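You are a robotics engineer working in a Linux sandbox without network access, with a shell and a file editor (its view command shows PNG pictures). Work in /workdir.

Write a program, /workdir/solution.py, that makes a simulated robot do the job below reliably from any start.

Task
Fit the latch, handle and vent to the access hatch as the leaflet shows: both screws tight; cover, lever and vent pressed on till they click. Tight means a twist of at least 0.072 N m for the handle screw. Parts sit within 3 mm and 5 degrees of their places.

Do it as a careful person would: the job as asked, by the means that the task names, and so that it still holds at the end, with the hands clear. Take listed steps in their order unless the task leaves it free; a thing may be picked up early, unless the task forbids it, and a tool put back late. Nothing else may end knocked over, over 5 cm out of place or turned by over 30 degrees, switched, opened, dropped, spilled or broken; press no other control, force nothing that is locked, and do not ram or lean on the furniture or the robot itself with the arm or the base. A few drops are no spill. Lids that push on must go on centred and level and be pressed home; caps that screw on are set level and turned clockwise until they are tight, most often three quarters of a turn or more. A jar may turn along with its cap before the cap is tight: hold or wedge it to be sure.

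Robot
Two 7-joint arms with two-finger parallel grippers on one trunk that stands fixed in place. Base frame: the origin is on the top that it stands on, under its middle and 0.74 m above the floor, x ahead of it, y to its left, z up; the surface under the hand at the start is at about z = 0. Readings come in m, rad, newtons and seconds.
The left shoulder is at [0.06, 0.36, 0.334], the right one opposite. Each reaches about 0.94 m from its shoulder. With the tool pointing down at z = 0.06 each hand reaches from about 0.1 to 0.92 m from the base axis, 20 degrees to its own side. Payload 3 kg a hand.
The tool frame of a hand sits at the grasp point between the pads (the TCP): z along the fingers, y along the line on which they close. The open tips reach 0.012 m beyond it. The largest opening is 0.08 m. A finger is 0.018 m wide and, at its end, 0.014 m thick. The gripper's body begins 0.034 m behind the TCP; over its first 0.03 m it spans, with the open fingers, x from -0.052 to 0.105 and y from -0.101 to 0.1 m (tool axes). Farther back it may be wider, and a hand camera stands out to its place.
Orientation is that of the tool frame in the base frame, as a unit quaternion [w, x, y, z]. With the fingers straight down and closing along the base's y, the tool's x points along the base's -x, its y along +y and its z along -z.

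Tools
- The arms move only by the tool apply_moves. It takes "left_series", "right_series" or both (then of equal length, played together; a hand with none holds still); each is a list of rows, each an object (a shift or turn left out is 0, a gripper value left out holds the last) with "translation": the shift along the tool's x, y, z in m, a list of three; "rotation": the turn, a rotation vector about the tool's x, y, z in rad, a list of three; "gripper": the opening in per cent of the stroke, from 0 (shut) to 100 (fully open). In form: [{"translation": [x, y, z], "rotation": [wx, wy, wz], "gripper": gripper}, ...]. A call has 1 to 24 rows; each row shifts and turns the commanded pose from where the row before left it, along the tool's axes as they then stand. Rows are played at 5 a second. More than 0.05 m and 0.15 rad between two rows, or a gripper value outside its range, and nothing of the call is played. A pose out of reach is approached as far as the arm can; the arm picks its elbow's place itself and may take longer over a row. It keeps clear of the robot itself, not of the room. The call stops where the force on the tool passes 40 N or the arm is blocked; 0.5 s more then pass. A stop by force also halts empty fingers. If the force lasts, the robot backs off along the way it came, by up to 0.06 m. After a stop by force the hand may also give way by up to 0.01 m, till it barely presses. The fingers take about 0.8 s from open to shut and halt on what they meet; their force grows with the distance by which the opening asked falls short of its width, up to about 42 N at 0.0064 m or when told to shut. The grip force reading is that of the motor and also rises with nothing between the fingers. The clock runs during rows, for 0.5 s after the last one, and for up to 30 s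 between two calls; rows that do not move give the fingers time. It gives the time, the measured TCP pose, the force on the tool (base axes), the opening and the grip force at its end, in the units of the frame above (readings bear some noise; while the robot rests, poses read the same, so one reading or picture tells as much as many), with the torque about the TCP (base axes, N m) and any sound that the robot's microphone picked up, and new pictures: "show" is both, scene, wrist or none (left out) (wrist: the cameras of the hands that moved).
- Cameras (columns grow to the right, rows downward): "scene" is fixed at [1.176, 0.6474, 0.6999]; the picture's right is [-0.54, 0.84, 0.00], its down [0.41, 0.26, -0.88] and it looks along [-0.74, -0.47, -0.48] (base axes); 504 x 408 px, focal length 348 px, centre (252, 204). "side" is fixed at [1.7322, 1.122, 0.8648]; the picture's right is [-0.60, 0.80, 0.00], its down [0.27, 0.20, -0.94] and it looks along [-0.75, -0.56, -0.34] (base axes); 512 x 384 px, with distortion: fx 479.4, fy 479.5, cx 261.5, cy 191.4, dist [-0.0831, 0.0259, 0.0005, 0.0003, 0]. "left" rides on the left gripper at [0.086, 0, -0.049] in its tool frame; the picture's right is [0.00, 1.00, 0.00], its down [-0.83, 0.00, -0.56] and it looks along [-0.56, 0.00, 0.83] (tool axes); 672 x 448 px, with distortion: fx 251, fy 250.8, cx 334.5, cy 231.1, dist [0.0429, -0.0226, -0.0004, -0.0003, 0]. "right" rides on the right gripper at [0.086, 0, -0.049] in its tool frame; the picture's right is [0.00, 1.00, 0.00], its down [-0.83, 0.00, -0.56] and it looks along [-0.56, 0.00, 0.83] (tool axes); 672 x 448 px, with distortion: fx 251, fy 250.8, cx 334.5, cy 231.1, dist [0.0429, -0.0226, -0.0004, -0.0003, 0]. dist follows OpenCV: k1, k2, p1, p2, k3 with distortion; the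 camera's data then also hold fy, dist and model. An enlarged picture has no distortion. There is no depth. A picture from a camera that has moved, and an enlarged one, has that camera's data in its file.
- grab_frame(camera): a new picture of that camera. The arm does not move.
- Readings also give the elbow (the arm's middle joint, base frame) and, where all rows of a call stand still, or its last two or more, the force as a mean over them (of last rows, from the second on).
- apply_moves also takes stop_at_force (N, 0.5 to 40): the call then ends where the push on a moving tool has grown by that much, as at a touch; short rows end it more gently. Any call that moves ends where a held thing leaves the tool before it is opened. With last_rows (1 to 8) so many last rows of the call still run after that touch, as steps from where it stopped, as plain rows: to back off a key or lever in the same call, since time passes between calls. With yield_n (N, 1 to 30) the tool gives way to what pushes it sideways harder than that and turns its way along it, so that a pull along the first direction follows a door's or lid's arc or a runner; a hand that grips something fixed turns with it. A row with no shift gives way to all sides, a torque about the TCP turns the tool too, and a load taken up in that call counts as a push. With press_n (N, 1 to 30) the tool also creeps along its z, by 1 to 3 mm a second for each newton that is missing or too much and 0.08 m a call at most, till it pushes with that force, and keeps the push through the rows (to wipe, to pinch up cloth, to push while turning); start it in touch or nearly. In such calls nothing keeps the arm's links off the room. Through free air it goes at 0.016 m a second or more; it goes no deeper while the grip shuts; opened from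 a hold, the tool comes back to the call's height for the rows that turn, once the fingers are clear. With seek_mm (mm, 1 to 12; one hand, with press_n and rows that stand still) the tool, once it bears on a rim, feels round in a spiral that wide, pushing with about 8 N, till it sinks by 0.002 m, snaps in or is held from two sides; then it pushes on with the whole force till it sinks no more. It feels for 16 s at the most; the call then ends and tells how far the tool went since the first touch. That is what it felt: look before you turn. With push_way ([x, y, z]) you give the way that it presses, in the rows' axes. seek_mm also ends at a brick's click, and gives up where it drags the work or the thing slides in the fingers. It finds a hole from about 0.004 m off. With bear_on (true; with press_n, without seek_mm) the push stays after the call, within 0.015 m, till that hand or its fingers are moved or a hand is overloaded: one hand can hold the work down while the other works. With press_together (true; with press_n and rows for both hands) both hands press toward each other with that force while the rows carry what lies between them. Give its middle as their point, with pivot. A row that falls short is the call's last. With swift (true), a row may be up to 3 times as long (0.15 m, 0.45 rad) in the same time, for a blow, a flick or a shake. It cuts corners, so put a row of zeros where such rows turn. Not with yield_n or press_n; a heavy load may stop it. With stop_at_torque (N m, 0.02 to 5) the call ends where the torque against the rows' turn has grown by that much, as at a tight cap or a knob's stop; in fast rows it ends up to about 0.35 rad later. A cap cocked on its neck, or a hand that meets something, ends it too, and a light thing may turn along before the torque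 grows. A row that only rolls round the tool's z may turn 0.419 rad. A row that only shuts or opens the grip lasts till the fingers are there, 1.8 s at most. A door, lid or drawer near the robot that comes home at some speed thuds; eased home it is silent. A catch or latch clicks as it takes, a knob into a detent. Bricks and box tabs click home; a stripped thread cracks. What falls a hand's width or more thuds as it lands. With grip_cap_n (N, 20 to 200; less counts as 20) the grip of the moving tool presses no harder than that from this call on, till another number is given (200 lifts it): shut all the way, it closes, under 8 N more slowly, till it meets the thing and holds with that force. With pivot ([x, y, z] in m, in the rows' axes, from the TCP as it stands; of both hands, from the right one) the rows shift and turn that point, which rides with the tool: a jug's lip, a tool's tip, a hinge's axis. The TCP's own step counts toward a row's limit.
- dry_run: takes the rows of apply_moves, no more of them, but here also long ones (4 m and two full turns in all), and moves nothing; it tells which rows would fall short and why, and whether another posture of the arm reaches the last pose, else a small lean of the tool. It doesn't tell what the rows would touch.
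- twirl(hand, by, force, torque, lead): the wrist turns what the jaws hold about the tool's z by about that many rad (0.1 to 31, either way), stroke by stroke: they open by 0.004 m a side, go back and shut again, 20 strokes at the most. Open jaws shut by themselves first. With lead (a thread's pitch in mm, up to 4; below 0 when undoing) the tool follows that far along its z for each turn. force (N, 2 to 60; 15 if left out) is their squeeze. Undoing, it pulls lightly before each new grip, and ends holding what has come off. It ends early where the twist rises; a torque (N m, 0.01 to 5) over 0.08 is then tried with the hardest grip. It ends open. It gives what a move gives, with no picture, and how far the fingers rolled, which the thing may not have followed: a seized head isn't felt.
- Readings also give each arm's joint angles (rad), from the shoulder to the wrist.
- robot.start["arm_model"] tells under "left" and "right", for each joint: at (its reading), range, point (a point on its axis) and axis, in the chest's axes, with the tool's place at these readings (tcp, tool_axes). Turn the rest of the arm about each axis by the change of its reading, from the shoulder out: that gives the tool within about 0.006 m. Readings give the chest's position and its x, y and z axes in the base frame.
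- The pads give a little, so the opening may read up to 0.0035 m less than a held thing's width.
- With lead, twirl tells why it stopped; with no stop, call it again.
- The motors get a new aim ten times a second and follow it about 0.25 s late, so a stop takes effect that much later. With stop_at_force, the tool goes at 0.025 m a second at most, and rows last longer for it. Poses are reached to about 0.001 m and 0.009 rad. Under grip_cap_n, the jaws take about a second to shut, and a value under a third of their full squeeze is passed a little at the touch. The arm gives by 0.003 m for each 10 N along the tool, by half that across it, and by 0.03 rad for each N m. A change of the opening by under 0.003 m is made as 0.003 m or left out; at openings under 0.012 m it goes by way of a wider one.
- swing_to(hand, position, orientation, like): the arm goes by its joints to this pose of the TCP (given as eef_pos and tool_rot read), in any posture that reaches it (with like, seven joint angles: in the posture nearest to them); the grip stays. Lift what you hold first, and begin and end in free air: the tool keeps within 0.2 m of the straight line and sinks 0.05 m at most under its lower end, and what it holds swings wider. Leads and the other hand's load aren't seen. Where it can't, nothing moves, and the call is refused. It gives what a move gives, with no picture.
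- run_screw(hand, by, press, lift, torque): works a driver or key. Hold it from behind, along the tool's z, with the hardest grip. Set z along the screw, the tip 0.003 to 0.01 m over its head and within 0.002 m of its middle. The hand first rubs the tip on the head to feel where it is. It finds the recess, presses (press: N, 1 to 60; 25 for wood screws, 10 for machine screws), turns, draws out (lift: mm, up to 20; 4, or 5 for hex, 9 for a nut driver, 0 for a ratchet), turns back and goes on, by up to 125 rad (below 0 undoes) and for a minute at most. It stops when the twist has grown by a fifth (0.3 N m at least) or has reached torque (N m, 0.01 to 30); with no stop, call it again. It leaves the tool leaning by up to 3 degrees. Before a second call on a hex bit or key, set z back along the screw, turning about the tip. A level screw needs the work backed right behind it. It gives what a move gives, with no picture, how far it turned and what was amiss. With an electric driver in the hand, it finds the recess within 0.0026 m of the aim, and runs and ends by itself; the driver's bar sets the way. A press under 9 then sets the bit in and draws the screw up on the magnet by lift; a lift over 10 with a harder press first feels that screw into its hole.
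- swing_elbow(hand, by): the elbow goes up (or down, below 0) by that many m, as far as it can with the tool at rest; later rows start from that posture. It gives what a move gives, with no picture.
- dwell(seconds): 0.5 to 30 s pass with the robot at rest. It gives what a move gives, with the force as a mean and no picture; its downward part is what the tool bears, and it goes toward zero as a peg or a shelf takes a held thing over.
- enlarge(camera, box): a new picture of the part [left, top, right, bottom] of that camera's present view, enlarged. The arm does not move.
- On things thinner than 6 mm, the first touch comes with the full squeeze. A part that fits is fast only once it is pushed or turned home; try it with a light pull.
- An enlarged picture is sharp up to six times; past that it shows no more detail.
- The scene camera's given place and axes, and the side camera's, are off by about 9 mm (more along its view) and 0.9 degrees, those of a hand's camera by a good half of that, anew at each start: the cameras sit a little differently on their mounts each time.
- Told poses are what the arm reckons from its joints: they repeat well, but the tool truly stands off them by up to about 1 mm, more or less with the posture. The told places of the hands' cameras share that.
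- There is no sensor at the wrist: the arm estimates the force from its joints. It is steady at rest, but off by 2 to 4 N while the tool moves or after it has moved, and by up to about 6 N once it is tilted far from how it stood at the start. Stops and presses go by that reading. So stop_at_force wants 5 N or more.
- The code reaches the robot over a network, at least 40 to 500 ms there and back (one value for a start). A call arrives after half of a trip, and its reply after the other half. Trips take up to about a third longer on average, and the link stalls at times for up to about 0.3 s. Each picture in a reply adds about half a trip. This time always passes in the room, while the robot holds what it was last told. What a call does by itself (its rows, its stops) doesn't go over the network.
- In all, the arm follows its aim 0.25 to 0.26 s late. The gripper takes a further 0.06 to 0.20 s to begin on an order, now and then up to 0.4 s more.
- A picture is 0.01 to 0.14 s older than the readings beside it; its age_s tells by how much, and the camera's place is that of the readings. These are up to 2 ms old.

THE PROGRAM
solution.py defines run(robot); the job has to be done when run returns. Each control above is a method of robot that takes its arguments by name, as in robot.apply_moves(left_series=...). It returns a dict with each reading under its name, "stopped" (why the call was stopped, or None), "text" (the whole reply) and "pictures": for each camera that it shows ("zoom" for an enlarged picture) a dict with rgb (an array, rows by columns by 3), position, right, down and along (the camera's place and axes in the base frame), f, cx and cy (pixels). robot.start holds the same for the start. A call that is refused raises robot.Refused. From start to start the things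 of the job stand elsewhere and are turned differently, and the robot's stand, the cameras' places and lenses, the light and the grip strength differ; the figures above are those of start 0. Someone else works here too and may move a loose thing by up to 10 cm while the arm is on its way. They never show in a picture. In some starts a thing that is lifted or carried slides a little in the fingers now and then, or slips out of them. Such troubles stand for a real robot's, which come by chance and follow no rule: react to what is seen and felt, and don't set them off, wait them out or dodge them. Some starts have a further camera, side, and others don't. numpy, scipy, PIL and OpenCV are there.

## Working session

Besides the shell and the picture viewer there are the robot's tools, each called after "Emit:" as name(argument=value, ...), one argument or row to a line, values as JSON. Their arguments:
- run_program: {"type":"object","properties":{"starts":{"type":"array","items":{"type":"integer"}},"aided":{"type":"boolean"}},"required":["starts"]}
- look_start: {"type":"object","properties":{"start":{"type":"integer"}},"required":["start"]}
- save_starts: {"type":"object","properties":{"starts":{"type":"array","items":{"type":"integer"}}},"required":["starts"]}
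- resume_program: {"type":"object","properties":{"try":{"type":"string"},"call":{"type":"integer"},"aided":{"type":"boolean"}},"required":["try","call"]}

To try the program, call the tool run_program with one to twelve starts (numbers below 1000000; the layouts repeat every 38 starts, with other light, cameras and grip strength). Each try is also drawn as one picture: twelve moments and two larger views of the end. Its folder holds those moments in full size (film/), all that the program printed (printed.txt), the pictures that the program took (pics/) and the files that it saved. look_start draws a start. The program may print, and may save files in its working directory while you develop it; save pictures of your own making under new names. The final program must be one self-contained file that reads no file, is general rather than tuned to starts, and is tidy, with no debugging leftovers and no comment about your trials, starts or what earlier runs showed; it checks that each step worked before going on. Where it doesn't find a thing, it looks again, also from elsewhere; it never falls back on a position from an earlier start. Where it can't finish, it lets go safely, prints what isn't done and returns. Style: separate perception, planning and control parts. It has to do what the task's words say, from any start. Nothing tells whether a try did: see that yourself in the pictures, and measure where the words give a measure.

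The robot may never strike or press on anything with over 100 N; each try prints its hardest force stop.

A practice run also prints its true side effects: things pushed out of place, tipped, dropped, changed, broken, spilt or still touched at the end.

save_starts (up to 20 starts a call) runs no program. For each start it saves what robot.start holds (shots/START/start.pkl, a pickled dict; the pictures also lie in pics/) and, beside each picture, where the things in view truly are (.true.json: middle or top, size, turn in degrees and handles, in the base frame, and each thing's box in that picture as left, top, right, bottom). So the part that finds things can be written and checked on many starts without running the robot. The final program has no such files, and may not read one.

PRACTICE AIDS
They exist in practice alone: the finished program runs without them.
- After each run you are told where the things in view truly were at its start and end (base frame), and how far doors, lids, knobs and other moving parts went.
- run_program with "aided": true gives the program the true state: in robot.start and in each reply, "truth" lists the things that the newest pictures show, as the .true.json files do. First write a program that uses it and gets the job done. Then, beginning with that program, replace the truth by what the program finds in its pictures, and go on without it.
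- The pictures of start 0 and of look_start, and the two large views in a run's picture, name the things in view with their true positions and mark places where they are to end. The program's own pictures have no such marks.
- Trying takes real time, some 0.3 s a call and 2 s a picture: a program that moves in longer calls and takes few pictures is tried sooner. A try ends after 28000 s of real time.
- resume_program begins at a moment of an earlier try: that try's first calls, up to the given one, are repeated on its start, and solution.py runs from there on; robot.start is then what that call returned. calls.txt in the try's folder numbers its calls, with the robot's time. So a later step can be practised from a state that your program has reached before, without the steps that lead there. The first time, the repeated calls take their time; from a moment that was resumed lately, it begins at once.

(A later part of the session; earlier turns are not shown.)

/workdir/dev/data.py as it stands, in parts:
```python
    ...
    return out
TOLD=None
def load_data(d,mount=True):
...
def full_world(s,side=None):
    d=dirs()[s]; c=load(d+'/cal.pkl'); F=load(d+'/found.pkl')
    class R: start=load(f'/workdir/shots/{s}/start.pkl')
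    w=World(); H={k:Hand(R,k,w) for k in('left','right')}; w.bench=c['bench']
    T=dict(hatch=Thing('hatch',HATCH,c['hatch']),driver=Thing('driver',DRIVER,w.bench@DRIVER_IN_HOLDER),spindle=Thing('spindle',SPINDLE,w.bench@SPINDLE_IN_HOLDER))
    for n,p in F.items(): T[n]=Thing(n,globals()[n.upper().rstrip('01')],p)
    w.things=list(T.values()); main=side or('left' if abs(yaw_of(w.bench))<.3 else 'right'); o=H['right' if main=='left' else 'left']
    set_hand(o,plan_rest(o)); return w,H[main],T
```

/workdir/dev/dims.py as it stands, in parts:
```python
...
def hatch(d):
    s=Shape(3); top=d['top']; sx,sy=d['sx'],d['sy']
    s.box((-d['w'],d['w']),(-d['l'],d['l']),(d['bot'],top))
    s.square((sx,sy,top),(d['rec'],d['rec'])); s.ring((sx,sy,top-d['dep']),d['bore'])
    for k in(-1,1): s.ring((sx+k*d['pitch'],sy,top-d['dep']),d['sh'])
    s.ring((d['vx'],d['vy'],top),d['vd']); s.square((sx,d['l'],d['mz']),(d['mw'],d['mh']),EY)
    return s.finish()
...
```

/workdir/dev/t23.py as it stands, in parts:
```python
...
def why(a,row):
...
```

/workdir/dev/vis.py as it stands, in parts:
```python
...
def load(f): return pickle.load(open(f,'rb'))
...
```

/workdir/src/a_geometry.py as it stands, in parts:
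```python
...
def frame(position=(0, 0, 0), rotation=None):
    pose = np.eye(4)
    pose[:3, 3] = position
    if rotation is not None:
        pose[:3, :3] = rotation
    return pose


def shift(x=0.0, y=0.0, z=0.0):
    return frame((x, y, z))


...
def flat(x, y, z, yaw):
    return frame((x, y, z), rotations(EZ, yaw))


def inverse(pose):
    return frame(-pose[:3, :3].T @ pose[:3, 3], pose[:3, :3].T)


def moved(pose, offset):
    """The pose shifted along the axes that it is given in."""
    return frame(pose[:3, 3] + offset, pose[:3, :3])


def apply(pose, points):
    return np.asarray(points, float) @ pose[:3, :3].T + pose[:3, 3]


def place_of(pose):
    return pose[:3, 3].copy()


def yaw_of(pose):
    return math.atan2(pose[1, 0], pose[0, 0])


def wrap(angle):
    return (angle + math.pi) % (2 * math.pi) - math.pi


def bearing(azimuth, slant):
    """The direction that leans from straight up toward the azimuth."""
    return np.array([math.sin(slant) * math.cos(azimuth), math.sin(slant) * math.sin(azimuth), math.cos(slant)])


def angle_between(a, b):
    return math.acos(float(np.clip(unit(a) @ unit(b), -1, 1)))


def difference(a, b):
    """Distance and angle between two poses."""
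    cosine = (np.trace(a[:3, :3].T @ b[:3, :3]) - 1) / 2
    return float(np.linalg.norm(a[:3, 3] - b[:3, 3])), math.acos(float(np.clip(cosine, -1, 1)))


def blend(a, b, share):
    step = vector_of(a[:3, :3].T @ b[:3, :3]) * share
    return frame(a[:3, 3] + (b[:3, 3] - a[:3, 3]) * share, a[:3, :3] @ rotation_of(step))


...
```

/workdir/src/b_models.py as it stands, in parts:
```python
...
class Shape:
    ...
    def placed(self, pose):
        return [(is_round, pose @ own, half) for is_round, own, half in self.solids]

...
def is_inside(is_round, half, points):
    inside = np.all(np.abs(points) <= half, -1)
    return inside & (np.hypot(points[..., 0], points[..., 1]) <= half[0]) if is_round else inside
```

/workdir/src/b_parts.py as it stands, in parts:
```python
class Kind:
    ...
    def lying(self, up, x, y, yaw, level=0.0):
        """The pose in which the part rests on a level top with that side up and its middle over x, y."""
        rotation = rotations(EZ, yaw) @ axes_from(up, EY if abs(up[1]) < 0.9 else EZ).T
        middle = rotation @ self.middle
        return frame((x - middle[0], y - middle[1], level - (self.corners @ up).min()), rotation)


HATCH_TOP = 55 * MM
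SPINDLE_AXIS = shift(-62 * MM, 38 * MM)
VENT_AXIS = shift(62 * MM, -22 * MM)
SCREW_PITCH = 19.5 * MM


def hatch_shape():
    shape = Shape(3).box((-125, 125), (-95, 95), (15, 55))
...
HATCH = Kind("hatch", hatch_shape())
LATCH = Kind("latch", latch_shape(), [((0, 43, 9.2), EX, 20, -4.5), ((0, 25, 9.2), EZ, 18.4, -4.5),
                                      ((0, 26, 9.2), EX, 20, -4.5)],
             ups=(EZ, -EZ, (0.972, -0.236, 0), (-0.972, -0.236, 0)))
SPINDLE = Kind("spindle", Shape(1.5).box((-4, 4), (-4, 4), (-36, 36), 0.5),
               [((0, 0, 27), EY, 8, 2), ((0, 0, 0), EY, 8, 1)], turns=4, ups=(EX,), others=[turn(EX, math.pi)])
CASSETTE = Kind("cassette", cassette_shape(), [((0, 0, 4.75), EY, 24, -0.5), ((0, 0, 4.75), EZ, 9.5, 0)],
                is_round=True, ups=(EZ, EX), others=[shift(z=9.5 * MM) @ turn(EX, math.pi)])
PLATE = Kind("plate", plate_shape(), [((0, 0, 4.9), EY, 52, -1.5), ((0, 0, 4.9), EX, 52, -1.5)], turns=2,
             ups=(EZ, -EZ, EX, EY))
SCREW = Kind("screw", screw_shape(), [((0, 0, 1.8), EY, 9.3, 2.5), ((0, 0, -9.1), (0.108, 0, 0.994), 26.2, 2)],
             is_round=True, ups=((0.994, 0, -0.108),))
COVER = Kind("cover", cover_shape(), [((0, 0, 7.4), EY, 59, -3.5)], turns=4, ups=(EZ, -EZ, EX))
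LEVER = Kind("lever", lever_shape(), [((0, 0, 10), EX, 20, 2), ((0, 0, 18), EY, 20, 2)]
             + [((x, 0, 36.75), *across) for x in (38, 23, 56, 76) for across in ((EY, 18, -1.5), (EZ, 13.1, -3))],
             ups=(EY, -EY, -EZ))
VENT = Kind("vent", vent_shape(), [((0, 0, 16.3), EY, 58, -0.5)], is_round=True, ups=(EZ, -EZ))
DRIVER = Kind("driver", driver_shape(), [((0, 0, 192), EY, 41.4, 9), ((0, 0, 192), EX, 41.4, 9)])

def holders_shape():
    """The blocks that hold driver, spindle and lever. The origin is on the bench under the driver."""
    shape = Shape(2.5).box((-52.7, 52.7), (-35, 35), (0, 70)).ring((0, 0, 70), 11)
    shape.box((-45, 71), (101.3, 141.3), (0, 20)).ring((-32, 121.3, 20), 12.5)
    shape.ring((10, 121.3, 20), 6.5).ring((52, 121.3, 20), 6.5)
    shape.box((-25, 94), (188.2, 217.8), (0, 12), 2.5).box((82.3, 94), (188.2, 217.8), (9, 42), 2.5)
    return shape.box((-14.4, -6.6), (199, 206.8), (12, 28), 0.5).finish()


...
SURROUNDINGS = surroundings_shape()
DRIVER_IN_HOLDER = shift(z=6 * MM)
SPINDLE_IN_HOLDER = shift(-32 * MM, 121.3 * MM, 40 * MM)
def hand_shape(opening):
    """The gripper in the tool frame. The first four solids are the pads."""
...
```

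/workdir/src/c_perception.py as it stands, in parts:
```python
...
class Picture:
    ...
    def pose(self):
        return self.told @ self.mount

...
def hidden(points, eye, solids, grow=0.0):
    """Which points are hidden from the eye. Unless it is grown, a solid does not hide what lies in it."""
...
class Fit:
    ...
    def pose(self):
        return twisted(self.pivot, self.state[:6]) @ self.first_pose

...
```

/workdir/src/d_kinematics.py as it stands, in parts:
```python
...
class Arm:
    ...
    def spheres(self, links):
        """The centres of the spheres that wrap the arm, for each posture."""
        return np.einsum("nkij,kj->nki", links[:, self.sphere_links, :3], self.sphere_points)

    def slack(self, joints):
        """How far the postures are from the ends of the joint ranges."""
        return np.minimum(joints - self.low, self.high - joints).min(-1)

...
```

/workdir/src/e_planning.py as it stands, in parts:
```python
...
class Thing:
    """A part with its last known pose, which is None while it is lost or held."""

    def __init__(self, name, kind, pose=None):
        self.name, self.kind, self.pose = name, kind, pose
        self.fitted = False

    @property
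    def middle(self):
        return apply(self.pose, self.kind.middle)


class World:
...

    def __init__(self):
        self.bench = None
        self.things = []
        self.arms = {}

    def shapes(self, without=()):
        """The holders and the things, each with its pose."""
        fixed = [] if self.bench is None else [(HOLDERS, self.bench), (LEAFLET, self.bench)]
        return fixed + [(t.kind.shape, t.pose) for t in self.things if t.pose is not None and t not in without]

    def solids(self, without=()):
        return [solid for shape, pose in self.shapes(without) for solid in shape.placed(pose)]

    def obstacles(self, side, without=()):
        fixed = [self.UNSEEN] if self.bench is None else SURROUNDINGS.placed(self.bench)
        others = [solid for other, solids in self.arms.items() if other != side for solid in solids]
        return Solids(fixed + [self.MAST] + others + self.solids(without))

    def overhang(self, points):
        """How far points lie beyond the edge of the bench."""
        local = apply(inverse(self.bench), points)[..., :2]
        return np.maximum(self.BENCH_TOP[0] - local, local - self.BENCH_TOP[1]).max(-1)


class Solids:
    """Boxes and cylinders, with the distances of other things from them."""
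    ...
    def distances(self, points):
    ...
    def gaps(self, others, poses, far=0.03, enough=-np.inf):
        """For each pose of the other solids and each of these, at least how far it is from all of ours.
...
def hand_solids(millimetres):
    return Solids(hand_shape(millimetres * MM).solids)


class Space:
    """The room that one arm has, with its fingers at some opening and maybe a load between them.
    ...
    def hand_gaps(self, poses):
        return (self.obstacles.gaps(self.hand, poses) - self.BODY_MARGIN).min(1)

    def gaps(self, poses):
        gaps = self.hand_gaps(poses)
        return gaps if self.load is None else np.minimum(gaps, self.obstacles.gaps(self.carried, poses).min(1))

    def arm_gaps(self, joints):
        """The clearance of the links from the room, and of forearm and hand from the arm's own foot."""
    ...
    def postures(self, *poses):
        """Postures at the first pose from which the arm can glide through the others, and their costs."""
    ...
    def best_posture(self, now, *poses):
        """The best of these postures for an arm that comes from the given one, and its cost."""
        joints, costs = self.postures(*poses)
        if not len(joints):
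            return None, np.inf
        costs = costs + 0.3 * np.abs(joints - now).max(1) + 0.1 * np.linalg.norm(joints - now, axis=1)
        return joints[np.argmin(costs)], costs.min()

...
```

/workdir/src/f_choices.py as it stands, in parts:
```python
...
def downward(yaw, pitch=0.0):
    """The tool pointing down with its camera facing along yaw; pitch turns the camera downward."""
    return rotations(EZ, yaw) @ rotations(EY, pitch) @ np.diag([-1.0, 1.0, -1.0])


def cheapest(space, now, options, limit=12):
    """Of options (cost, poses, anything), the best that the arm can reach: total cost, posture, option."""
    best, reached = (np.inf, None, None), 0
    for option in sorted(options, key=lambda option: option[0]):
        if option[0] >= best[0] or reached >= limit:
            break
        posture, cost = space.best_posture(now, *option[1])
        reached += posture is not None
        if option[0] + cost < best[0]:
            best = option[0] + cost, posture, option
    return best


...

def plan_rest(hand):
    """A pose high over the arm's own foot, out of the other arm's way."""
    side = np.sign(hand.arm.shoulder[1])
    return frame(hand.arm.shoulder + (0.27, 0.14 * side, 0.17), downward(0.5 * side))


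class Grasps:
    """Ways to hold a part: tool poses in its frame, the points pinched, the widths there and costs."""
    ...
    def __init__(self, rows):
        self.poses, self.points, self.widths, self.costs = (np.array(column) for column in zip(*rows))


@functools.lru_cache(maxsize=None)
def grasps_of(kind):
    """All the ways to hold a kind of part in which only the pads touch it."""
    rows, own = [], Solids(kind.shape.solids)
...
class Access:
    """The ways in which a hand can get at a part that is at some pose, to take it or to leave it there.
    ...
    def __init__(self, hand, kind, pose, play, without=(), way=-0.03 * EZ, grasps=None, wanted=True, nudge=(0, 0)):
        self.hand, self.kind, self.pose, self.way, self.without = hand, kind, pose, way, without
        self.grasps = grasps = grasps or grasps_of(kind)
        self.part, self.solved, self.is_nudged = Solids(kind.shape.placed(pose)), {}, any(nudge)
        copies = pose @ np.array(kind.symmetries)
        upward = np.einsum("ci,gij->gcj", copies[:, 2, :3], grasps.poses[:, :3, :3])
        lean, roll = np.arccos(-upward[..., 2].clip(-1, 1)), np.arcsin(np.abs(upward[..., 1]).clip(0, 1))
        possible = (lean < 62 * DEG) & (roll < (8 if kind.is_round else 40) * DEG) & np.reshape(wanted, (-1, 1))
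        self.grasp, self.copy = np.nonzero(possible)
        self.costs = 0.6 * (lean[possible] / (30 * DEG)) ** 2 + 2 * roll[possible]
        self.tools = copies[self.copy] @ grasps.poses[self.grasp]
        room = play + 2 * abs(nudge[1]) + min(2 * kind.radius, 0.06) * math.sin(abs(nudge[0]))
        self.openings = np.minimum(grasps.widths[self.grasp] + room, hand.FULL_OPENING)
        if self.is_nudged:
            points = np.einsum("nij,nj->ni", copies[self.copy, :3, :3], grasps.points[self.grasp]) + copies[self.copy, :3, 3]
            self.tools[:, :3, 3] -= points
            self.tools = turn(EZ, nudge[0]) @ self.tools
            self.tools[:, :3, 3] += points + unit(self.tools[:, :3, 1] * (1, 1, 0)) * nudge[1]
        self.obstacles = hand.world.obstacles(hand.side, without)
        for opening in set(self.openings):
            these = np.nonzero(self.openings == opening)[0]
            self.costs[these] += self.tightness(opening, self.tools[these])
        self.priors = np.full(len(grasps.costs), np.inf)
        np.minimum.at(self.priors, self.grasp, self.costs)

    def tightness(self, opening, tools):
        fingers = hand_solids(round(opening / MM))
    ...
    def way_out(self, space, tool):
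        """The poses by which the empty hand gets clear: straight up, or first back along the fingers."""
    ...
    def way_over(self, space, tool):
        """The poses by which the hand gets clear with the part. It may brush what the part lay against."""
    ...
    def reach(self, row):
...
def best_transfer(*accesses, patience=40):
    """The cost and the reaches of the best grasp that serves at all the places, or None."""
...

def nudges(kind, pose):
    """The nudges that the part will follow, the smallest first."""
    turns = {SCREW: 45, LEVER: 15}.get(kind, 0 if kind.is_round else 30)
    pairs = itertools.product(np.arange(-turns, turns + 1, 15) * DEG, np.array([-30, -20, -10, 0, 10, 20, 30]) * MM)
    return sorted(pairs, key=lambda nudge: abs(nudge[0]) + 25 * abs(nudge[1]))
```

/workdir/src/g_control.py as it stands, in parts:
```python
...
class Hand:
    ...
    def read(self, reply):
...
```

```bash
cd /workdir/dev; cat > t24.py <<'E'
from data import *
exec(open('t23.py').read().split('cases=')[0])
for s in (3,21):
    w,L,T=full_world(s); t=T['spindle']; a=Access(L,t.kind,t.pose,.008,[t]); rows=np.nonzero(a.costs<np.inf)[0]
    seen={}
    for r in rows:
        R=a.tools[r]; key=tuple(np.round(R[:3,:3],2).ravel())
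        if key in seen or abs(R[2,3]-.07)>.008: continue
        f=apply(R,(0,0,-.26)); seen[key]=(round(np.linalg.norm(f-L.arm.shoulder),3),round(np.arccos(-R[2,2])/DEG),np.round(R[:3,0],1).tolist(),why(a,r))
    for v in sorted(seen.values())[::1 if s==21 else 4]: print(s,v)
print(L.arm.low,L.arm.high,apply(inverse(L.arm.tool),L.arm.wrist))
E
python3 t24.py
```

```text
3 (np.float64(0.155), 30, [-0.9, 0.0, -0.5], 'arm')
3 (np.float64(0.159), 23, [-0.9, 0.0, -0.4], 'arm')
3 (np.float64(0.161), 22, [-0.0, -0.9, 0.4], 'arm')
3 (np.float64(0.172), 15, [-0.0, -1.0, 0.3], 'arm')
3 (np.float64(0.176), 45, [-0.0, -0.7, 0.7], 'arm')
3 (np.float64(0.191), 53, [-0.6, 0.0, -0.8], 'arm')
3 (np.float64(0.212), 0, [0.0, 1.0, 0.0], 'chain')
3 (np.float64(0.218), 60, [0.0, 0.5, -0.9], 'arm')
21 (np.float64(0.155), 30, [-0.9, 0.0, -0.5], 'arm')
21 (np.float64(0.155), 30, [0.9, -0.0, 0.5], 'arm')
21 (np.float64(0.156), 30, [-0.0, -0.9, 0.5], 'arm')
21 (np.float64(0.156), 30, [0.0, 0.9, -0.5], 'arm')
21 (np.float64(0.159), 23, [-0.9, 0.0, -0.4], 'arm')
21 (np.float64(0.159), 23, [0.9, -0.0, 0.4], 'arm')
21 (np.float64(0.16), 22, [-0.0, -0.9, 0.4], 'arm')
21 (np.float64(0.16), 22, [0.0, 0.9, -0.4], 'arm')
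21 (np.float64(0.16), 38, [-0.8, 0.0, -0.6], 'arm')
21 (np.float64(0.16), 38, [0.8, -0.0, 0.6], 'arm')
21 (np.float64(0.162), 37, [-0.0, -0.8, 0.6], 'arm')
21 (np.float64(0.162), 37, [0.0, 0.8, -0.6], 'arm')
21 (np.float64(0.171), 15, [-0.0, -1.0, 0.3], 'arm')
21 (np.float64(0.171), 15, [0.0, 1.0, -0.3], 'arm')
21 (np.float64(0.173), 45, [-0.7, 0.0, -0.7], 'arm')
21 (np.float64(0.173), 45, [0.7, -0.0, 0.7], 'arm')
21 (np.float64(0.175), 45, [-0.0, -0.7, 0.7], 'arm')
21 (np.float64(0.175), 45, [0.0, 0.7, -0.7], 'arm')
21 (np.float64(0.189), 7, [-0.0, -1.0, 0.1], 'chain')
21 (np.float64(0.189), 7, [0.0, 1.0, -0.1], 'ok')
21 (np.float64(0.192), 53, [-0.6, 0.0, -0.8], 'arm')
21 (np.float64(0.192), 53, [0.6, -0.0, 0.8], 'arm')
21 (np.float64(0.194), 52, [-0.0, -0.6, 0.8], 'arm')
21 (np.float64(0.194), 52, [0.0, 0.6, -0.8], 'arm')
21 (np.float64(0.212), 0, [0.0, 1.0, 0.0], 'chain')
21 (np.float64(0.216), 60, [-0.5, 0.0, -0.9], 'arm')
21 (np.float64(0.216), 60, [0.5, -0.0, 0.9], 'arm')
21 (np.float64(0.217), 60, [-0.0, -0.5, 0.9], 'arm')
21 (np.float64(0.217), 60, [0.0, 0.5, -0.9], 'arm')
21 (np.float64(0.237), 8, [0.0, 1.0, 0.1], 'ok')
21 (np.float64(0.264), 15, [0.0, 1.0, 0.3], 'arm')
[-2.8623 -1.7279 -2.8623  0.1047 -2.8623 -0.576  -3.6477] [2.8623 1.7279 2.8623 3.0369 2.8623 3.1241 2.0769] [ 0.088  0.    -0.207]
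```

```bash
cd /workdir/dev; cat > t24.py <<'E'
from data import *
s=3
w,L,T=full_world(s); t=T['spindle']; arm=L.arm
sp=Space(w,arm,.016,None,[t])
for yaw in range(0,360,30):
  out=[]
  for z in (.067,.09,.12,.15):
    P=frame((*t.pose[:2,3],z),downward(yaw*DEG)); J=arm.postures(P); J=J[arm.slack(J)>.04]
    if not len(J): out.append('noik'); continue
    links=arm.links(J); centres,tools=arm.spheres(links),links[:,7]@arm.tool
    moving,lower,outer=arm.sphere_links>=2,arm.sphere_links<=2,arm.sphere_links>=5
    room=(sp.obstacles.distances(centres[:,moving]).min(-1)-arm.radii[moving]).min(1)
    own=(np.linalg.norm(centres[:,outer,None]-centres[:,None,arm.sphere_links<=1],axis=-1)-arm.radii[outer,None]-arm.radii[arm.sphere_links<=1]).min((1,2))
    in_tool=(centres[:,lower]-tools[:,None,:3,3])@tools[:,:3,:3]; hand=(sp.hand.distances(in_tool).min(-1)-arm.radii[lower]).min(1)
    m=np.min([room,own,hand],0); i=m.argmax(); out.append('n%d r%.0f o%.0f h%.0f q4 %.2f hg %.0f'%(len(J),room[i]*1e3,own[i]*1e3,hand[i]*1e3,J[i,3],sp.hand_gaps([P])[0]*1e3))
  print(yaw,' | '.join(out))
E
python3 t24.py
```

```text
0 n53 r31 o34 h32 q4 2.84 hg -5 | n53 r33 o39 h31 q4 2.82 hg -5 | n46 r46 o31 h20 q4 2.79 hg -5 | n11 r76 o41 h23 q4 2.78 hg -5
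30 n68 r19 o50 h18 q4 2.82 hg -9 | n61 r19 o47 h19 q4 2.79 hg -9 | n44 r46 o31 h8 q4 2.79 hg -7 | n11 r46 o42 h-0 q4 2.78 hg -7
60 n68 r23 o45 h19 q4 2.83 hg 13 | n62 r21 o45 h19 q4 2.80 hg 13 | n44 r46 o31 h9 q4 2.78 hg 13 | n11 r75 o42 h1 q4 2.78 hg 26
90 n71 r32 o32 h31 q4 2.84 hg -5 | n65 r33 o39 h30 q4 2.83 hg -5 | n48 r47 o31 h19 q4 2.78 hg -5 | n14 r48 o43 h25 q4 2.78 hg -5
120 n68 r31 o34 h71 q4 2.84 hg -0 | n61 r36 o36 h50 q4 2.83 hg -0 | n46 r47 o31 h35 q4 2.78 hg -0 | n11 r47 o42 h45 q4 2.78 hg -0
150 n68 r29 o36 h71 q4 2.84 hg 12 | n61 r35 o37 h50 q4 2.83 hg 12 | n44 r46 o31 h35 q4 2.79 hg 12 | n11 r76 o42 h45 q4 2.78 hg 26
180 n60 r33 o31 h32 q4 2.85 hg -5 | n56 r34 o39 h31 q4 2.83 hg -5 | n46 r45 o31 h21 q4 2.78 hg -5 | n11 r75 o42 h26 q4 2.78 hg -5
210 n59 r21 o48 h18 q4 2.82 hg -9 | n44 r20 o46 h19 q4 2.79 hg -9 | n36 r47 o31 h8 q4 2.78 hg -7 | n14 r48 o43 h1 q4 2.78 hg -7
240 n56 r20 o50 h19 q4 2.82 hg 13 | n54 r19 o47 h19 q4 2.79 hg 13 | n30 r46 o31 h9 q4 2.79 hg 13 | n5 r76 o41 h-0 q4 2.78 hg 26
270 n68 r34 o30 h31 q4 2.85 hg 28 | n61 r31 o40 h30 q4 2.82 hg 28 | n44 r47 o31 h19 q4 2.78 hg 28 | n11 r47 o42 h23 q4 2.78 hg 28
300 n54 r27 o39 h23 q4 2.83 hg 28 | n47 r34 o39 h26 q4 2.83 hg 28 | n32 r45 o31 h31 q4 2.79 hg 28 | n6 r45 o41 h24 q4 2.78 hg 28
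330 n49 r3 o73 h23 q4 2.79 hg 12 | n42 r23 o43 h26 q4 2.80 hg 12 | n34 r45 o31 h31 q4 2.78 hg 12 | n13 r44 o40 h23 q4 2.78 hg 26
```

```bash
cd /workdir/dev; cat > t24.py <<'E'
from data import *
s=3
w,L,T=full_world(s); t=T['spindle']; a=Access(L,t.kind,t.pose,.008,[t]); rows=np.nonzero(a.costs<np.inf)[0]
row=[r for r in rows if a.tools[r][1,0]>.99 and a.tools[r][2,2]<-.999 and abs(a.tools[r][2,3]-.07)<.008][0]
tool=a.tools[row]; empty=Space(w,L.arm,a.openings[row],None,[t]); held=inverse(tool)@t.pose; loaded=Space(w,L.arm,.008,(t.kind,held),[t])
out=a.way_out(empty,tool); over=a.way_over(loaded,tool)
for p in [*out,tool,*over]: print(p[:3,3],len(empty.postures(p)[0]))
for z in np.arange(0,.1,.01): p=moved(tool,EZ*z); print(z,loaded.obstacles.gaps(loaded.carried,[p]).min(),loaded.hand_gaps([p]))
E
python3 t24.py
```

```text
[0.2115 0.2115 0.11  ] 52
[0.2115 0.2115 0.07  ] 16
[0.2115 0.2115 0.1   ] 51
[0.2115 0.2115 0.11  ] 52
0.0 -0.016 [0.028]
0.01 -0.006000000000000005 [0.028]
0.02 0.0040000000000000036 [0.028]
0.03 0.013999999999999992 [0.028]
0.04 0.024 [0.028]
0.05 0.03 [0.028]
0.06 0.03 [0.028]
0.07 0.03 [0.028]
0.08 0.03 [0.028]
0.09 0.03 [0.028]
```

```bash
cd /workdir/dev; cat >> t24.py <<'E'
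A=empty.postures(tool)[0]; B=empty.postures(out[0])[0]
st=np.abs(A[:,None]-B).max(-1); print(st.min(1)); print(A[::3]); print(B[::6])
J=L.arm.postures(tool); J=J[L.arm.slack(J)>.04]; print(np.c_[J,empty.arm_gaps(J)][::3])
E
python3 t24.py | tail -n +15
```

```text
[0.5635 0.593  0.6009 0.6427 0.6852 0.7282 0.7717 0.8158 0.5635 0.5929 0.6007 0.6425 0.685  0.728  0.7716 0.8156]
[[-1.5003 -0.2367  1.9957  2.8722 -2.2291 -0.2735  1.1823]
 [-1.6237 -0.2099  2.1515  2.8385 -2.3794 -0.2551  1.3623]
 [-1.7528 -0.1919  2.3189  2.8096 -2.5242 -0.244   1.5423]
 [ 1.6006  0.2266 -1.0952  2.8605 -2.28   -0.2663  1.2423]
 [ 1.4751  0.2033 -0.9352  2.8283 -2.4282 -0.2508  1.4223]
 [ 1.3445  0.1874 -0.7645  2.8012 -2.5717 -0.2413  1.6023]]
[[ 2.532  -0.1216 -1.6361  2.7832  2.8001 -0.3699 -3.4977]
 [ 2.4681 -0.237  -1.4835  2.8253  2.513  -0.4091 -3.1377]
 [ 2.4694 -0.4075 -1.4201  2.8888  2.2034 -0.5073 -2.7777]
 [-0.9146 -0.2602  1.4654  2.835  -2.4626 -0.4198  1.4823]
 [-0.9621 -0.1391  1.5988  2.7889 -2.7523 -0.3742  1.8423]
 [-0.6628  0.1952  1.6197  2.8087  2.6102 -0.392  -3.2577]
 [-0.6778  0.34    1.7097  2.8655  2.3107 -0.4633 -2.8977]
 [ 2.2288  0.3115 -1.7016  2.8552 -2.3616 -0.4466  1.3623]
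 [ 2.2046  0.176  -1.5984  2.8018 -2.6573 -0.3852  1.7223]]
[[-2.7106 -0.1713 -2.679   2.7677  2.8055 -0.2327 -3.4977 -0.0098]
 [ 2.7884 -0.4172 -1.7147  2.9651  1.8229 -0.427  -2.3577 -0.0397]
 [-1.2375 -0.4181  1.7129  2.9658 -1.8215 -0.4278  0.7623 -0.04  ]
 [-1.3462 -0.3013  1.8147  2.9235 -2.0132 -0.3243  0.9423 -0.0213]
 [-1.4605 -0.2487  1.9472  2.8844 -2.1773 -0.2824  1.1223 -0.0015]
 [-1.5819 -0.2176  2.0981  2.8492 -2.33   -0.2602  1.3023  0.0192]
 [-1.7092 -0.1972  2.262   2.8187 -2.4764 -0.2471  1.4823  0.0122]
 [-1.8413 -0.1831  2.4356  2.7933 -2.6188 -0.239   1.6623 -0.0011]
 [-1.9771 -0.1735  2.6164  2.7733 -2.7585 -0.2338  1.8423 -0.0103]
 [ 0.3848  0.1739  0.5243  2.773   2.7593 -0.2339 -3.4377 -0.0103]
 [ 0.2493  0.1835  0.7048  2.7929  2.6196 -0.2391 -3.2577 -0.0112]
 [ 0.1176  0.1976  0.878   2.8182  2.4772 -0.2472 -3.0777 -0.011 ]
 [-0.0094  0.218   1.0417  2.8487  2.3309 -0.2603 -2.8977 -0.0129]
 [-0.1305  0.249   1.1924  2.8837  2.1782 -0.2825 -2.7177 -0.0129]
 [-0.2446  0.3014  1.3249  2.9227  2.0143 -0.3243 -2.5377 -0.021 ]
 [-0.3533  0.4174  1.427   2.9651  1.8229 -0.427  -2.3577 -0.0397]
 [ 1.904   0.4183 -1.4286  2.9658 -1.8215 -0.4278  0.7623 -0.04  ]
 [ 1.7952  0.3015 -1.3267  2.9235 -2.0132 -0.3243  0.9423 -0.0212]
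 [ 1.6808  0.2489 -1.1942  2.8844 -2.1773 -0.2824  1.1223 -0.0015]
 [ 1.5594  0.2178 -1.0433  2.8492 -2.33   -0.2602  1.3023  0.0192]
 [ 1.4321  0.1973 -0.8793  2.8187 -2.4764 -0.2471  1.4823  0.0122]
 [ 1.3     0.1833 -0.7057  2.7933 -2.6188 -0.239   1.6623 -0.0011]
 [ 1.1641  0.1737 -0.5249  2.7733 -2.7585 -0.2338  1.8423 -0.0103]]
```

```bash
cd /workdir; python3 - <<'E'
p='src/b_parts.py'; s=open(p).read()
s=s.replace("is_round=True, ups=((0.994, 0, -0.108),))","is_round=True, ups=((0.994, 0, -0.108), EX))")
open(p,'w').write(s)

p='src/e_planning.py'; s=open(p).read()
s=s.replace('''    """A part with its last known pose, which is None while it is lost or held."""

    def __init__(self, name, kind, pose=None):
        self.name, self.kind, self.pose = name, kind, pose
        self.fitted = False
''','''    """A part with its last known pose, which is None while it is lost or held."""

    def __init__(self, name, kind, pose=None, seat=None):
        self.name, self.kind, self.pose, self.seat = name, kind, pose, seat
        self.fitted = False
''')
s=s.replace('''    def __init__(self):
        self.bench = None
        self.things = []
        self.arms = {}
''','''    def __init__(self):
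        self.bench = None
        self.hatch, self.driver = Thing("hatch", HATCH), Thing("driver", DRIVER)
        self.parts = [Thing(seat.name, seat.kind, seat=seat) for seat in SEATS]
        self.things = [self.hatch, self.driver, *self.parts]
        self.arms = {}

    def riders(self):
        """The parts that are in or on the hatch."""
        return [part for part in self.parts if part.fitted or part.pose is not None
                and is_inside(False, np.array([0.125, 0.095, 0.2]), apply(inverse(self.hatch.pose), part.middle))]

    def loose(self):
        return [part for part in self.parts if part.pose is not None and not part.fitted]

    def move_hatch(self, pose):
        for part in self.riders():
            part.pose = pose @ inverse(self.hatch.pose) @ part.pose
        self.hatch.pose = pose
''')
open(p,'w').write(s)

p='src/b_parts.py'; s=open(p).read()
s=s.replace('''

def holders_shape():''','''
# Where each part goes, in the leaflet's order: its place in the hatch's frame, how far short of
# that place the fingers let go of it, and the straight way by which it gets that far.
Seat = collections.namedtuple("Seat", "name kind home short way")
SEATS = [Seat(name, kind, home, np.array(short) * MM, np.array(way) * MM) for name, kind, home, short, way in (
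    ("latch", LATCH, shift(-62 * MM, 37.7 * MM, 23.5 * MM), (0, 27, 0), (0, -58, 0)),
    ("spindle", SPINDLE, SPINDLE_AXIS @ shift(z=54 * MM), (0, 0, 0), (0, 0, -42)),
    ("cassette", CASSETTE, SPINDLE_AXIS @ shift(z=42 * MM), (0, 0, 11), (0, 0, -42)),
    ("rose plate", PLATE, SPINDLE_AXIS @ shift(z=52.5 * MM), (0, 0, 0), (0, 0, -42)),
    ("first screw", SCREW, SPINDLE_AXIS @ shift(-SCREW_PITCH, 0, 62.3 * MM), (0, 0, 14), (0, 0, -12)),
    ("second screw", SCREW, SPINDLE_AXIS @ shift(SCREW_PITCH, 0, 62.3 * MM), (0, 0, 14), (0, 0, -12)),
    ("rose cover", COVER, SPINDLE_AXIS @ shift(z=55 * MM), (0, 0, 1), (0, 0, -39)),
    ("lever", LEVER, SPINDLE_AXIS @ flat(0, 0, 70 * MM, -90 * DEG), (0, 0, 5), (0, 0, -20)),
    ("vent", VENT, VENT_AXIS @ shift(z=43 * MM), (0, 0, 2), (0, 0, -15)))]


def holders_shape():''')
open(p,'w').write(s)

p='src/f_choices.py'; s=open(p).read()
a=s.index('def cheapest('); b=s.index('def plan_rest(')
s=s[:a]+'''def cheapest(space, now, options, count=1, limit=12):
    """Of options (cost, poses), so many of the best that the arm can reach, as (cost, poses, posture)."""
    found = []
    for cost, poses in sorted(options, key=lambda option: option[0]):
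        if len(found) >= limit or len(found) >= count and cost >= found[count - 1][0]:
            break
        posture, strain = space.best_posture(now, *poses)
        if posture is not None:
            found = sorted([*found, (cost + strain, poses, posture)], key=lambda option: option[0])
    return found[:count]


def plan_views(hand, points, distance, slant, earlier=(), azimuth=None, without=()):
    """Tool poses that show the points well, and from another side than earlier eyes did."""
    space, solids, middle = hand.space(), hand.world.solids(without), points.mean(0)
    offset = place_of(hand.told_mount)
    options = []
    for around, lean, scale in itertools.product(np.arange(16) * math.pi / 8, (0, -14 * DEG, 14 * DEG), (1, 1.4, 1.9)):
        way = bearing(around, slant + lean)
        eye = middle + way * distance * scale
        cost = 5 * hidden(points, eye, solids).mean() + abs(lean) + 1.5 * (scale - 1)
        cost += sum(4 * max(0.0, 0.8 - angle_between(way, other - middle)) for other in earlier)
        cost += 0 if azimuth is None else 2 * abs(wrap(around - azimuth))
        rotation = downward(around + math.pi, max(0.0, 26 * DEG - slant - lean) + min(0.0, 45 * DEG - slant - lean))
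        pose = frame(eye - rotation @ offset, rotation)
        options.append((cost + 0.2 * difference(pose, hand.pose)[1], [pose]))
    free = space.gaps([poses[0] for _, poses in options]) > Space.FREE + 5 * MM
    return cheapest(space, hand.joints, itertools.compress(options, free), 4)


'''+s[b:]
s=s.replace('''        self.poses, self.points, self.widths, self.costs = (np.array(column) for column in zip(*rows))
''','''        self.poses, self.points, self.widths, self.costs = (np.array(column) for column in zip(*rows))

    @classmethod
    def in_use(cls, hand):
        return cls([(inverse(hand.load[1]), np.zeros(3), hand.opening + 1 * MM, 0.0)])
''')
s=s.replace('''        np.minimum.at(self.priors, self.grasp, self.costs)
''','''        np.minimum.at(self.priors, self.grasp, self.costs)
        self.usable = self.priors < np.inf
''')
s=s.replace("self.solved, self.is_nudged = Solids(kind.shape.placed(pose)), {}, any(nudge)","self.solved, self.is_nudged = Solids(kind.shape.placed(pose)), {}, any(nudge)")
a=s.index('def nudges(')
s=s[:a].rstrip()+'\n'
open(p,'w').write(s)
E
cat > src/f_moves.py <<'E'


# ======================================================================================
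# Planning: getting a part from where it lies to its seat
# ======================================================================================

def nudges(kind):
    """The nudges that the part will follow, the smallest first."""
    most = {SCREW: 45, LEVER: 15}.get(kind, 0 if kind.is_round else 30)
    shifts = [0] if kind is SPINDLE else [0, -12 * MM, 12 * MM, -24 * MM, 24 * MM]
    pairs = itertools.product(np.arange(-most, most + 1, 15) * DEG, shifts)
    return sorted(pairs, key=lambda nudge: abs(nudge[0]) + 25 * abs(nudge[1]))


def sources(hand, part, without=()):
    """The accesses to a loose part that leave room for the hand, the plainest first."""
    for nudge in nudges(part.kind):
        for play in (8 * MM,) if any(nudge) else (8 * MM, 4 * MM):
            access = Access(hand, part.kind, part.pose, play, [part, *without], nudge=nudge)
            if access.usable.any():
                yield access


def release_pose(world, part):
    return world.hatch.pose @ moved(part.seat.home, part.seat.short)


def seat_access(hand, part, grasps=None, without=()):
    way = hand.world.hatch.pose[:3, :3] @ part.seat.way
    return Access(hand, part.kind, release_pose(hand.world, part), 5 * MM, [part, *without], way, grasps)


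def stopovers(world, part):
    """Poses in which the part can wait on the hatch's top, clear of its holes and of what is on it."""
    kind, others = part.kind, Solids(world.solids([part, world.hatch]))
    own = Solids(kind.shape.solids)
    spots = ((-40, -42), (45, 50), (-62, -48), (65, 52)) if kind.radius < 0.05 else ((-25, -45), (30, 45), (0, 0))
    for (x, y), up, step in itertools.product(spots, kind.ups, range(1 if kind in (VENT, CASSETTE) else 12)):
        yaw = 150 * DEG * step
        pose = world.hatch.pose @ kind.lying(up, x * MM, y * MM, yaw, HATCH_TOP + 0.5 * MM)
        corners = apply(inverse(world.hatch.pose) @ pose, kind.corners)[:, :2]
        if np.all(np.abs(corners) < (0.135, 0.105)) and others.gaps(own, [pose]).min() > 8 * MM:
            yield pose


def parking_places(world, part, keep_out):
    """Poses on the bench, with room around them and away from the solids that are to be kept clear."""
    kind = part.kind
    grid = apply(world.bench, [(x, y, 0) for x in np.arange(-0.08, 0.55, 0.015) for y in np.arange(-0.06, 0.25, 0.015)])
    low = Solids(world.solids([part]) + keep_out).distances(grid + 10 * MM * EZ).min(1) - kind.radius
    high = Solids(world.solids([part]) + keep_out).distances(grid + 70 * MM * EZ).min(1) - kind.radius
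    room = np.min([low, 0.6 * high, 0.02 - 1.5 * (world.overhang(grid) + kind.radius)], 0)
    up = max(kind.ups, key=lambda up: up @ (part.pose[2, :3] if part.pose is not None else EZ))
    for _ in range(5):
        best = np.argmax(room)
        if room[best] > 3 * MM:
            for step in range(1 if kind in (VENT, CASSETTE) else 8):
                yield kind.lying(up, *grid[best, :2], yaw_of(world.bench) + 135 * DEG * step, 0.5 * MM)
        room[np.linalg.norm(grid - grid[best], axis=1) < 0.04] = -1


def plan_stopover(hand, part, source, places, seat=None):
    """The best of the places to put the part down: the reach at the source (unless it is held) and there.

    With a seat, a place from which the part can go straight on is best, else one that turns it nearer upright.
    """
    best, found = None, 0
    for pose in places:
        if source is None:
            transfer = best_transfer(Access(hand, part.kind, pose, 5 * MM, [part], grasps=Grasps.in_use(hand)))
        else:
            transfer = best_transfer(source, Access(hand, part.kind, pose, 5 * MM, [part], wanted=source.usable),
                                     patience=8)
        if transfer is None:
            continue
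        onward = seat and best_transfer(Access(hand, part.kind, pose, 8 * MM, [part], wanted=seat.usable), seat, patience=8)
        cost = transfer[0] + (onward[0] if onward else 0 if seat is None else 20 - 10 * pose[2, 2])
        best = min(best or (np.inf,), (cost, transfer[1], transfer[-1]), key=lambda option: option[0])
        found += 1 if onward or seat is None else 0.2
        if found >= 4:
            break
    return best and best[1:]


def plan_fetch(hand, part, places, seat=None):
    """The reach by which to take a part so that it can go to its seat or else to one of the places."""
    for source in itertools.islice(sources(hand, part), 6):
        direct = seat and best_transfer(source, seat)
        if direct:
            return direct[1]
        if best_transfer(source):
            stopover = plan_stopover(hand, part, source, places, seat)
            if stopover:
                return stopover[0]
    return None


def some_reaches(accesses, count=40):
    """Reaches with the hand turned in many different ways."""
    found = []
    for access in itertools.islice(accesses, 8):
        costs = access.costs + access.grasps.costs[access.grasp]
        while costs.min() < np.inf and len(found) < count:
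            row = np.argmin(costs)
            found += filter(None, [access.reach(row)])
            costs[np.einsum("nij,ij->n", access.tools[:, :3, :3], access.tools[row, :3, :3]) > 2.97] = np.inf
    return found


def swept_by(reach, kind):
    """The solids of hand and part along a reach."""
    hand = hand_shape(reach.opening)
    return ([solid for pose in (reach.tool, *reach.out) for solid in hand.placed(pose)]
            + [solid for pose in (reach.tool, *reach.over) for solid in kind.shape.placed(pose @ reach.held)])


def blockers_of(solids, things):
    """The things that are in the way of the solids."""
    return [thing for thing in things
            if Solids(solids).gaps(Solids(thing.kind.shape.solids), [thing.pose]).min() < 2.5 * MM]


# ======================================================================================
# Planning: moving the hatch
# ======================================================================================

def hatch_solids(world):
    """The hatch with all that is in or on it, in its own frame."""
    riders = [solid for part in world.riders() for solid in part.kind.shape.placed(inverse(world.hatch.pose) @ part.pose)]
    return HATCH.shape.solids + riders


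def leaves_seats_free(world, hatches):
    """For which of the hatch's poses the hand has room at all the seats that are still empty."""
    room, free = Solids(SURROUNDINGS.placed(world.bench) + world.solids([world.hatch, *world.parts])), True
    for part in (part for part in world.parts if not part.fitted and part.kind in (LATCH, COVER, VENT)):
        if part.kind is LATCH:
            tools = [frame((-0.062, 0.17, 0.035), downward(yaw)) for yaw in (90 * DEG, -90 * DEG)]
        else:
            tools = [frame((*part.seat.home[:2, 3], 0.065), downward(yaw * DEG)) for yaw in (0, 90, 180, 270)]
        gaps = [room.gaps(hand_solids(70), hatches @ tool, 0.02, 0.0).min(1) for tool in tools]
        free &= np.sum(np.array(gaps) > 8 * MM, 0) >= (2 if part.kind is COVER else 1)
    return free


def hatch_path(start, goal):
    distance, angle = difference(start, goal)
    count = max(2, math.ceil(distance / 0.02 + angle / (10 * DEG)))
    return np.array([blend(start, goal, share) for share in np.linspace(0, 1, count + 1)])


def plan_drag(hand, path, without=()):
    """How the hand can drag the hatch furthest along the path: its poses, the wall's width and the posture."""
    world, best = hand.world, None
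    for (point, yaw, width), flip in itertools.product(HATCH_WALLS, (0, math.pi)):
        space = Space(world, hand.arm, width + 8 * MM, None, [world.hatch, *world.riders(), *without])
        grasp = frame(point, downward(yaw + flip))
        tools = path @ grasp
        lift = EZ * 45 * MM
        riders = hatch_solids(world)[len(HATCH.shape.solids):]
        if riders and Solids(riders).gaps(space.hand, [grasp]).min() < 3 * MM:
            continue
        free = np.minimum(space.hand_gaps(tools), space.hand_gaps([moved(tool, lift) for tool in tools])) > 5 * MM
        count = len(tools) if free.all() else int(np.argmin(free))
        while count > 1:
            posture, cost = space.best_posture(hand.joints, moved(tools[0], lift), *tools[:count],
                                               moved(tools[count - 1], lift))
            if posture is not None:
                best = min(best or (np.inf,), (cost - 10 * count, tools[:count], width, posture), key=lambda o: o[0])
                break
            count -= 1 + count // 5
    return best and best[1:]


def plan_hatch_move(hand, wishes=()):
    """A path for the hatch to where its seats are free and it keeps out of one of the wishes (lists of solids).

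    Also gives the loose parts that have to go first, and the solids that they have to stay away from.
    """
    world, start = hand.world, hand.world.hatch.pose
    own, movable = Solids(hatch_solids(world)), [world.hatch, *world.parts]
    fixed = Solids(SURROUNDINGS.placed(world.bench)[1:] + world.solids(movable))
    steps = np.arange(-9, 10) * 15 * MM
    moves = np.array(list(itertools.product(steps, steps, np.arange(-11, 12) * 15 * DEG)))
    goals = np.array([flat(*(start[:3, 3] + (x, y, 0)), yaw_of(start) + yaw) for x, y, yaw in moves])
    costs = np.hypot(moves[:, 0], moves[:, 1]) + 0.1 * np.abs(moves[:, 2])
    corners = apply(inverse(world.bench), np.einsum("nij,cj->nci", goals[:, :3, :3], HATCH.corners[:8]) + goals[:, None, :3, 3])
    keep = np.nonzero(np.all(corners[..., :2] < world.BENCH_TOP[1], (1, 2)) & (costs > 0))[0]
    keep = keep[fixed.gaps(Solids(HATCH.shape.solids[:1]), goals[keep], 0.01).min(1) > 4 * MM]
    keep = keep[leaves_seats_free(world, goals[keep])]
    if wishes:
        keep = keep[np.any([Solids(wish).gaps(own, goals[keep], 0.01, 0.0).min(1) > 8 * MM for wish in wishes], 0)]
    loose, options = [part for part in world.loose() if part not in world.riders()], []
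    for index in keep[np.argsort(costs[keep])][:300]:
        path = hatch_path(start, goals[index])
        gaps = fixed.gaps(own, path, 0.01).min(1)
        if gaps.min() > min(gaps[0] - 1 * MM, 3 * MM):
            in_the_way = []
            for part in loose:
                gaps = Solids(part.kind.shape.placed(part.pose)).gaps(own, path, 0.01).min(1)
                in_the_way += [part] * bool(gaps.min() < min(gaps[0] - 1 * MM, 6 * MM))
            options.append((costs[index] + 0.07 * len(in_the_way), path, in_the_way))
    for _, path, in_the_way in sorted(options, key=lambda option: option[0])[:40]:
        done = 1
        while done < len(path) and (drag := plan_drag(hand, path[done - 1:], in_the_way)):
            done += len(drag[0]) - 1
        if done == len(path):
            yield path, in_the_way, [solid for pose in path for solid in HATCH.shape.placed(pose)[:1]]
E
python3 - <<'E'
p='/workdir/src/b_parts.py'; s=open(p).read()
s=s.replace('''SCREW_PITCH = 19.5 * MM
''','''SCREW_PITCH = 19.5 * MM
# The walls around the vent's hole by which the hatch can be dragged: where, along which yaw, how thick.
HATCH_WALLS = (((0.1037, -0.022, 0.05), 90 * DEG, 42.5 * MM), ((0.062, -0.0733, 0.05), 0.0, 61.5 * MM))
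''')
open(p,'w').write(s)
p='/workdir/dev/data.py'; s=open(p).read()
a=s.index("    T=dict(hatch=Thing"); b=s.index("main=side or")
s=s[:a]+'''    T=dict(zip(KEYS,w.things)); T['hatch'].pose=c['hatch']; T['driver'].pose=w.bench@DRIVER_IN_HOLDER; T['spindle'].pose=w.bench@SPINDLE_IN_HOLDER
    for n,p in F.items(): T[n].pose=p
    '''+s[b:]
s=s.replace("TOLD=None","KEYS='hatch driver latch spindle cassette plate screw0 screw1 cover lever vent'.split()")
open(p,'w').write(s)
E
cat > dev/t25.py <<'E'
from data import *
# kinematic rehearsal of the whole job
def bx(w,p): return (apply(inverse(w.bench),p)*1000).round()[:2].astype(int).tolist()
lean=lambda r:'%.0f'%(np.arccos(-r.tool[2,2])/DEG)
class Sim:
    def __init__(s,n): s.w,s.L,s.T=full_world(n); s.log=[]
    def take(s,part,r):
        s.L.load=(part.kind,r.held); s.L.opening=part.kind and grasps_of(part.kind).widths[r.grasp]-.001; part.pose=None
    def leave(s,part,r): part.pose=r.tool@r.held; s.L.load=None; s.L.opening=.08
    def park(s,part,keep_out,depth):
        places=list(parking_places(s.w,part,keep_out)); r=plan_fetch(s.L,part,places)
        if not r: s.log.append(f'[no park {part.name} {len(places)}]'); return False
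        s.take(part,r); r=plan_stopover(s.L,part,None,places)[1]; s.leave(part,r); s.log.append(f'park {part.name} {bx(s.w,part.middle)}'); return True
    def move_hatch(s,wishes):
        for path,way,keep in itertools.islice(plan_hatch_move(s.L,wishes),6):
            if all(s.park(p,keep,1) for p in way):
                d=inverse(s.w.bench)@path[-1]; d0=inverse(s.w.bench)@path[0]; s.log.append(f'HATCH {((d-d0)[:2,3]*1000).round()} {wrap(yaw_of(d)-yaw_of(d0))/DEG:.0f}'); s.w.move_hatch(path[-1]); return True
        s.log.append('[no hatch move]'); return False
    def make_way(s,part,seat):
        w=s.w; loose=[p for p in w.loose() if p is not part]
        if not best_transfer(seat): accesses,things=[seat_access(s.L,part,without=loose)],loose
        else: accesses,things=sources(s.L,part,[w.hatch,*w.riders(),*loose]),[w.hatch,*loose]
        sw=[swept_by(r,part.kind) for r in some_reaches(accesses)]; bl=[blockers_of(x,things) for x in sw]
        for x,b in sorted(zip(sw,bl),key=lambda o:len(o[1])+2*(w.hatch in o[1]))[:3]:
            if w.hatch in b and len(b)==1: return s.move_hatch([x for x,b in zip(sw,bl) if b==[w.hatch]])
            if b and all(s.park(p,x,1) for p in b if p is not w.hatch): return True
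        s.log.append(f'[no way {len(sw)}]'); return False
    def run(s):
        w,L=s.w,s.L
        for part in w.parts:
            for attempt in range(5):
                if not leaves_seats_free(w,w.hatch.pose[None]).all() and not s.move_hatch([]): return False
                seat=seat_access(L,part); places=list(stopovers(w,part)); r=best_transfer(seat) and plan_fetch(L,part,places,seat)
                if not r:
                    if not s.make_way(part,seat): s.log.append('FAIL '+part.name); return False
                    continue
                s.take(part,r); r2=best_transfer(seat_access(L,part,Grasps.in_use(L)))
                if r2:
                    s.leave(part,r2[1]); part.pose=w.hatch.pose@part.seat.home; part.fitted=True
                    if part.kind in(SCREW,LEVER) or int(lean(r))>20: s.log.append(f'{part.name[:3]}:{lean(r)}/{lean(r2[1])}')
                    if part.kind is SCREW: part.pose=release_pose(w,part)
                    if part.name=='second screw':
                        for p in w.parts[4:6]: p.pose=w.hatch.pose@p.seat.home
                    break
                r2=plan_stopover(L,part,None,places,seat)
                if not r2: s.log.append('FAIL stop '+part.name); return False
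                s.leave(part,r2[1]); s.log.append(f'({part.name[:3]}:{lean(r)}/{lean(r2[1])})')
            else: s.log.append('FAIL loop '+part.name); return False
for n in [int(a) for a in sys.argv[1:]]:
    t0=time.time(); S=Sim(n); S.run(); print(n,*S.log,'%.0fs'%(time.time()-t0),flush=True)
E
cd dev; export OMP_NUM_THREADS=1; (python3 t25.py 12 0 1 > o1 2>&1 & python3 t25.py 2 3 > o2 2>&1; wait); cat o1 o2
```

```text
12 (fir:2/1) fir:44/53 (sec:15/0) sec:44/52 lev:22/23 30s
0 HATCH [15. -0.] 0 ros:30/30 (fir:2/1) fir:44/52 HATCH [45. -0.] 0 (sec:30/0) sec:44/52 (lev:8/8) (lev:0/0) (lev:0/0) (lev:0/0) (lev:0/0) FAIL loop lever 103s
1 (lat:8/7) fir:43/52 (sec:1/0) sec:44/52 (lev:1/0) (lev:0/0) (lev:0/0) (lev:0/0) (lev:0/0) FAIL loop lever 54s
2 park latch [520, -30] park cassette [460, 240] HATCH [ 15. 105.] 30 (fir:45/15) fir:44/52 (sec:30/0) sec:44/52 (lev:8/8) lev:45/45 50s
3 park latch [400, 225] HATCH [ 30. 120.] 15 [no way 0] FAIL spindle 10s
```

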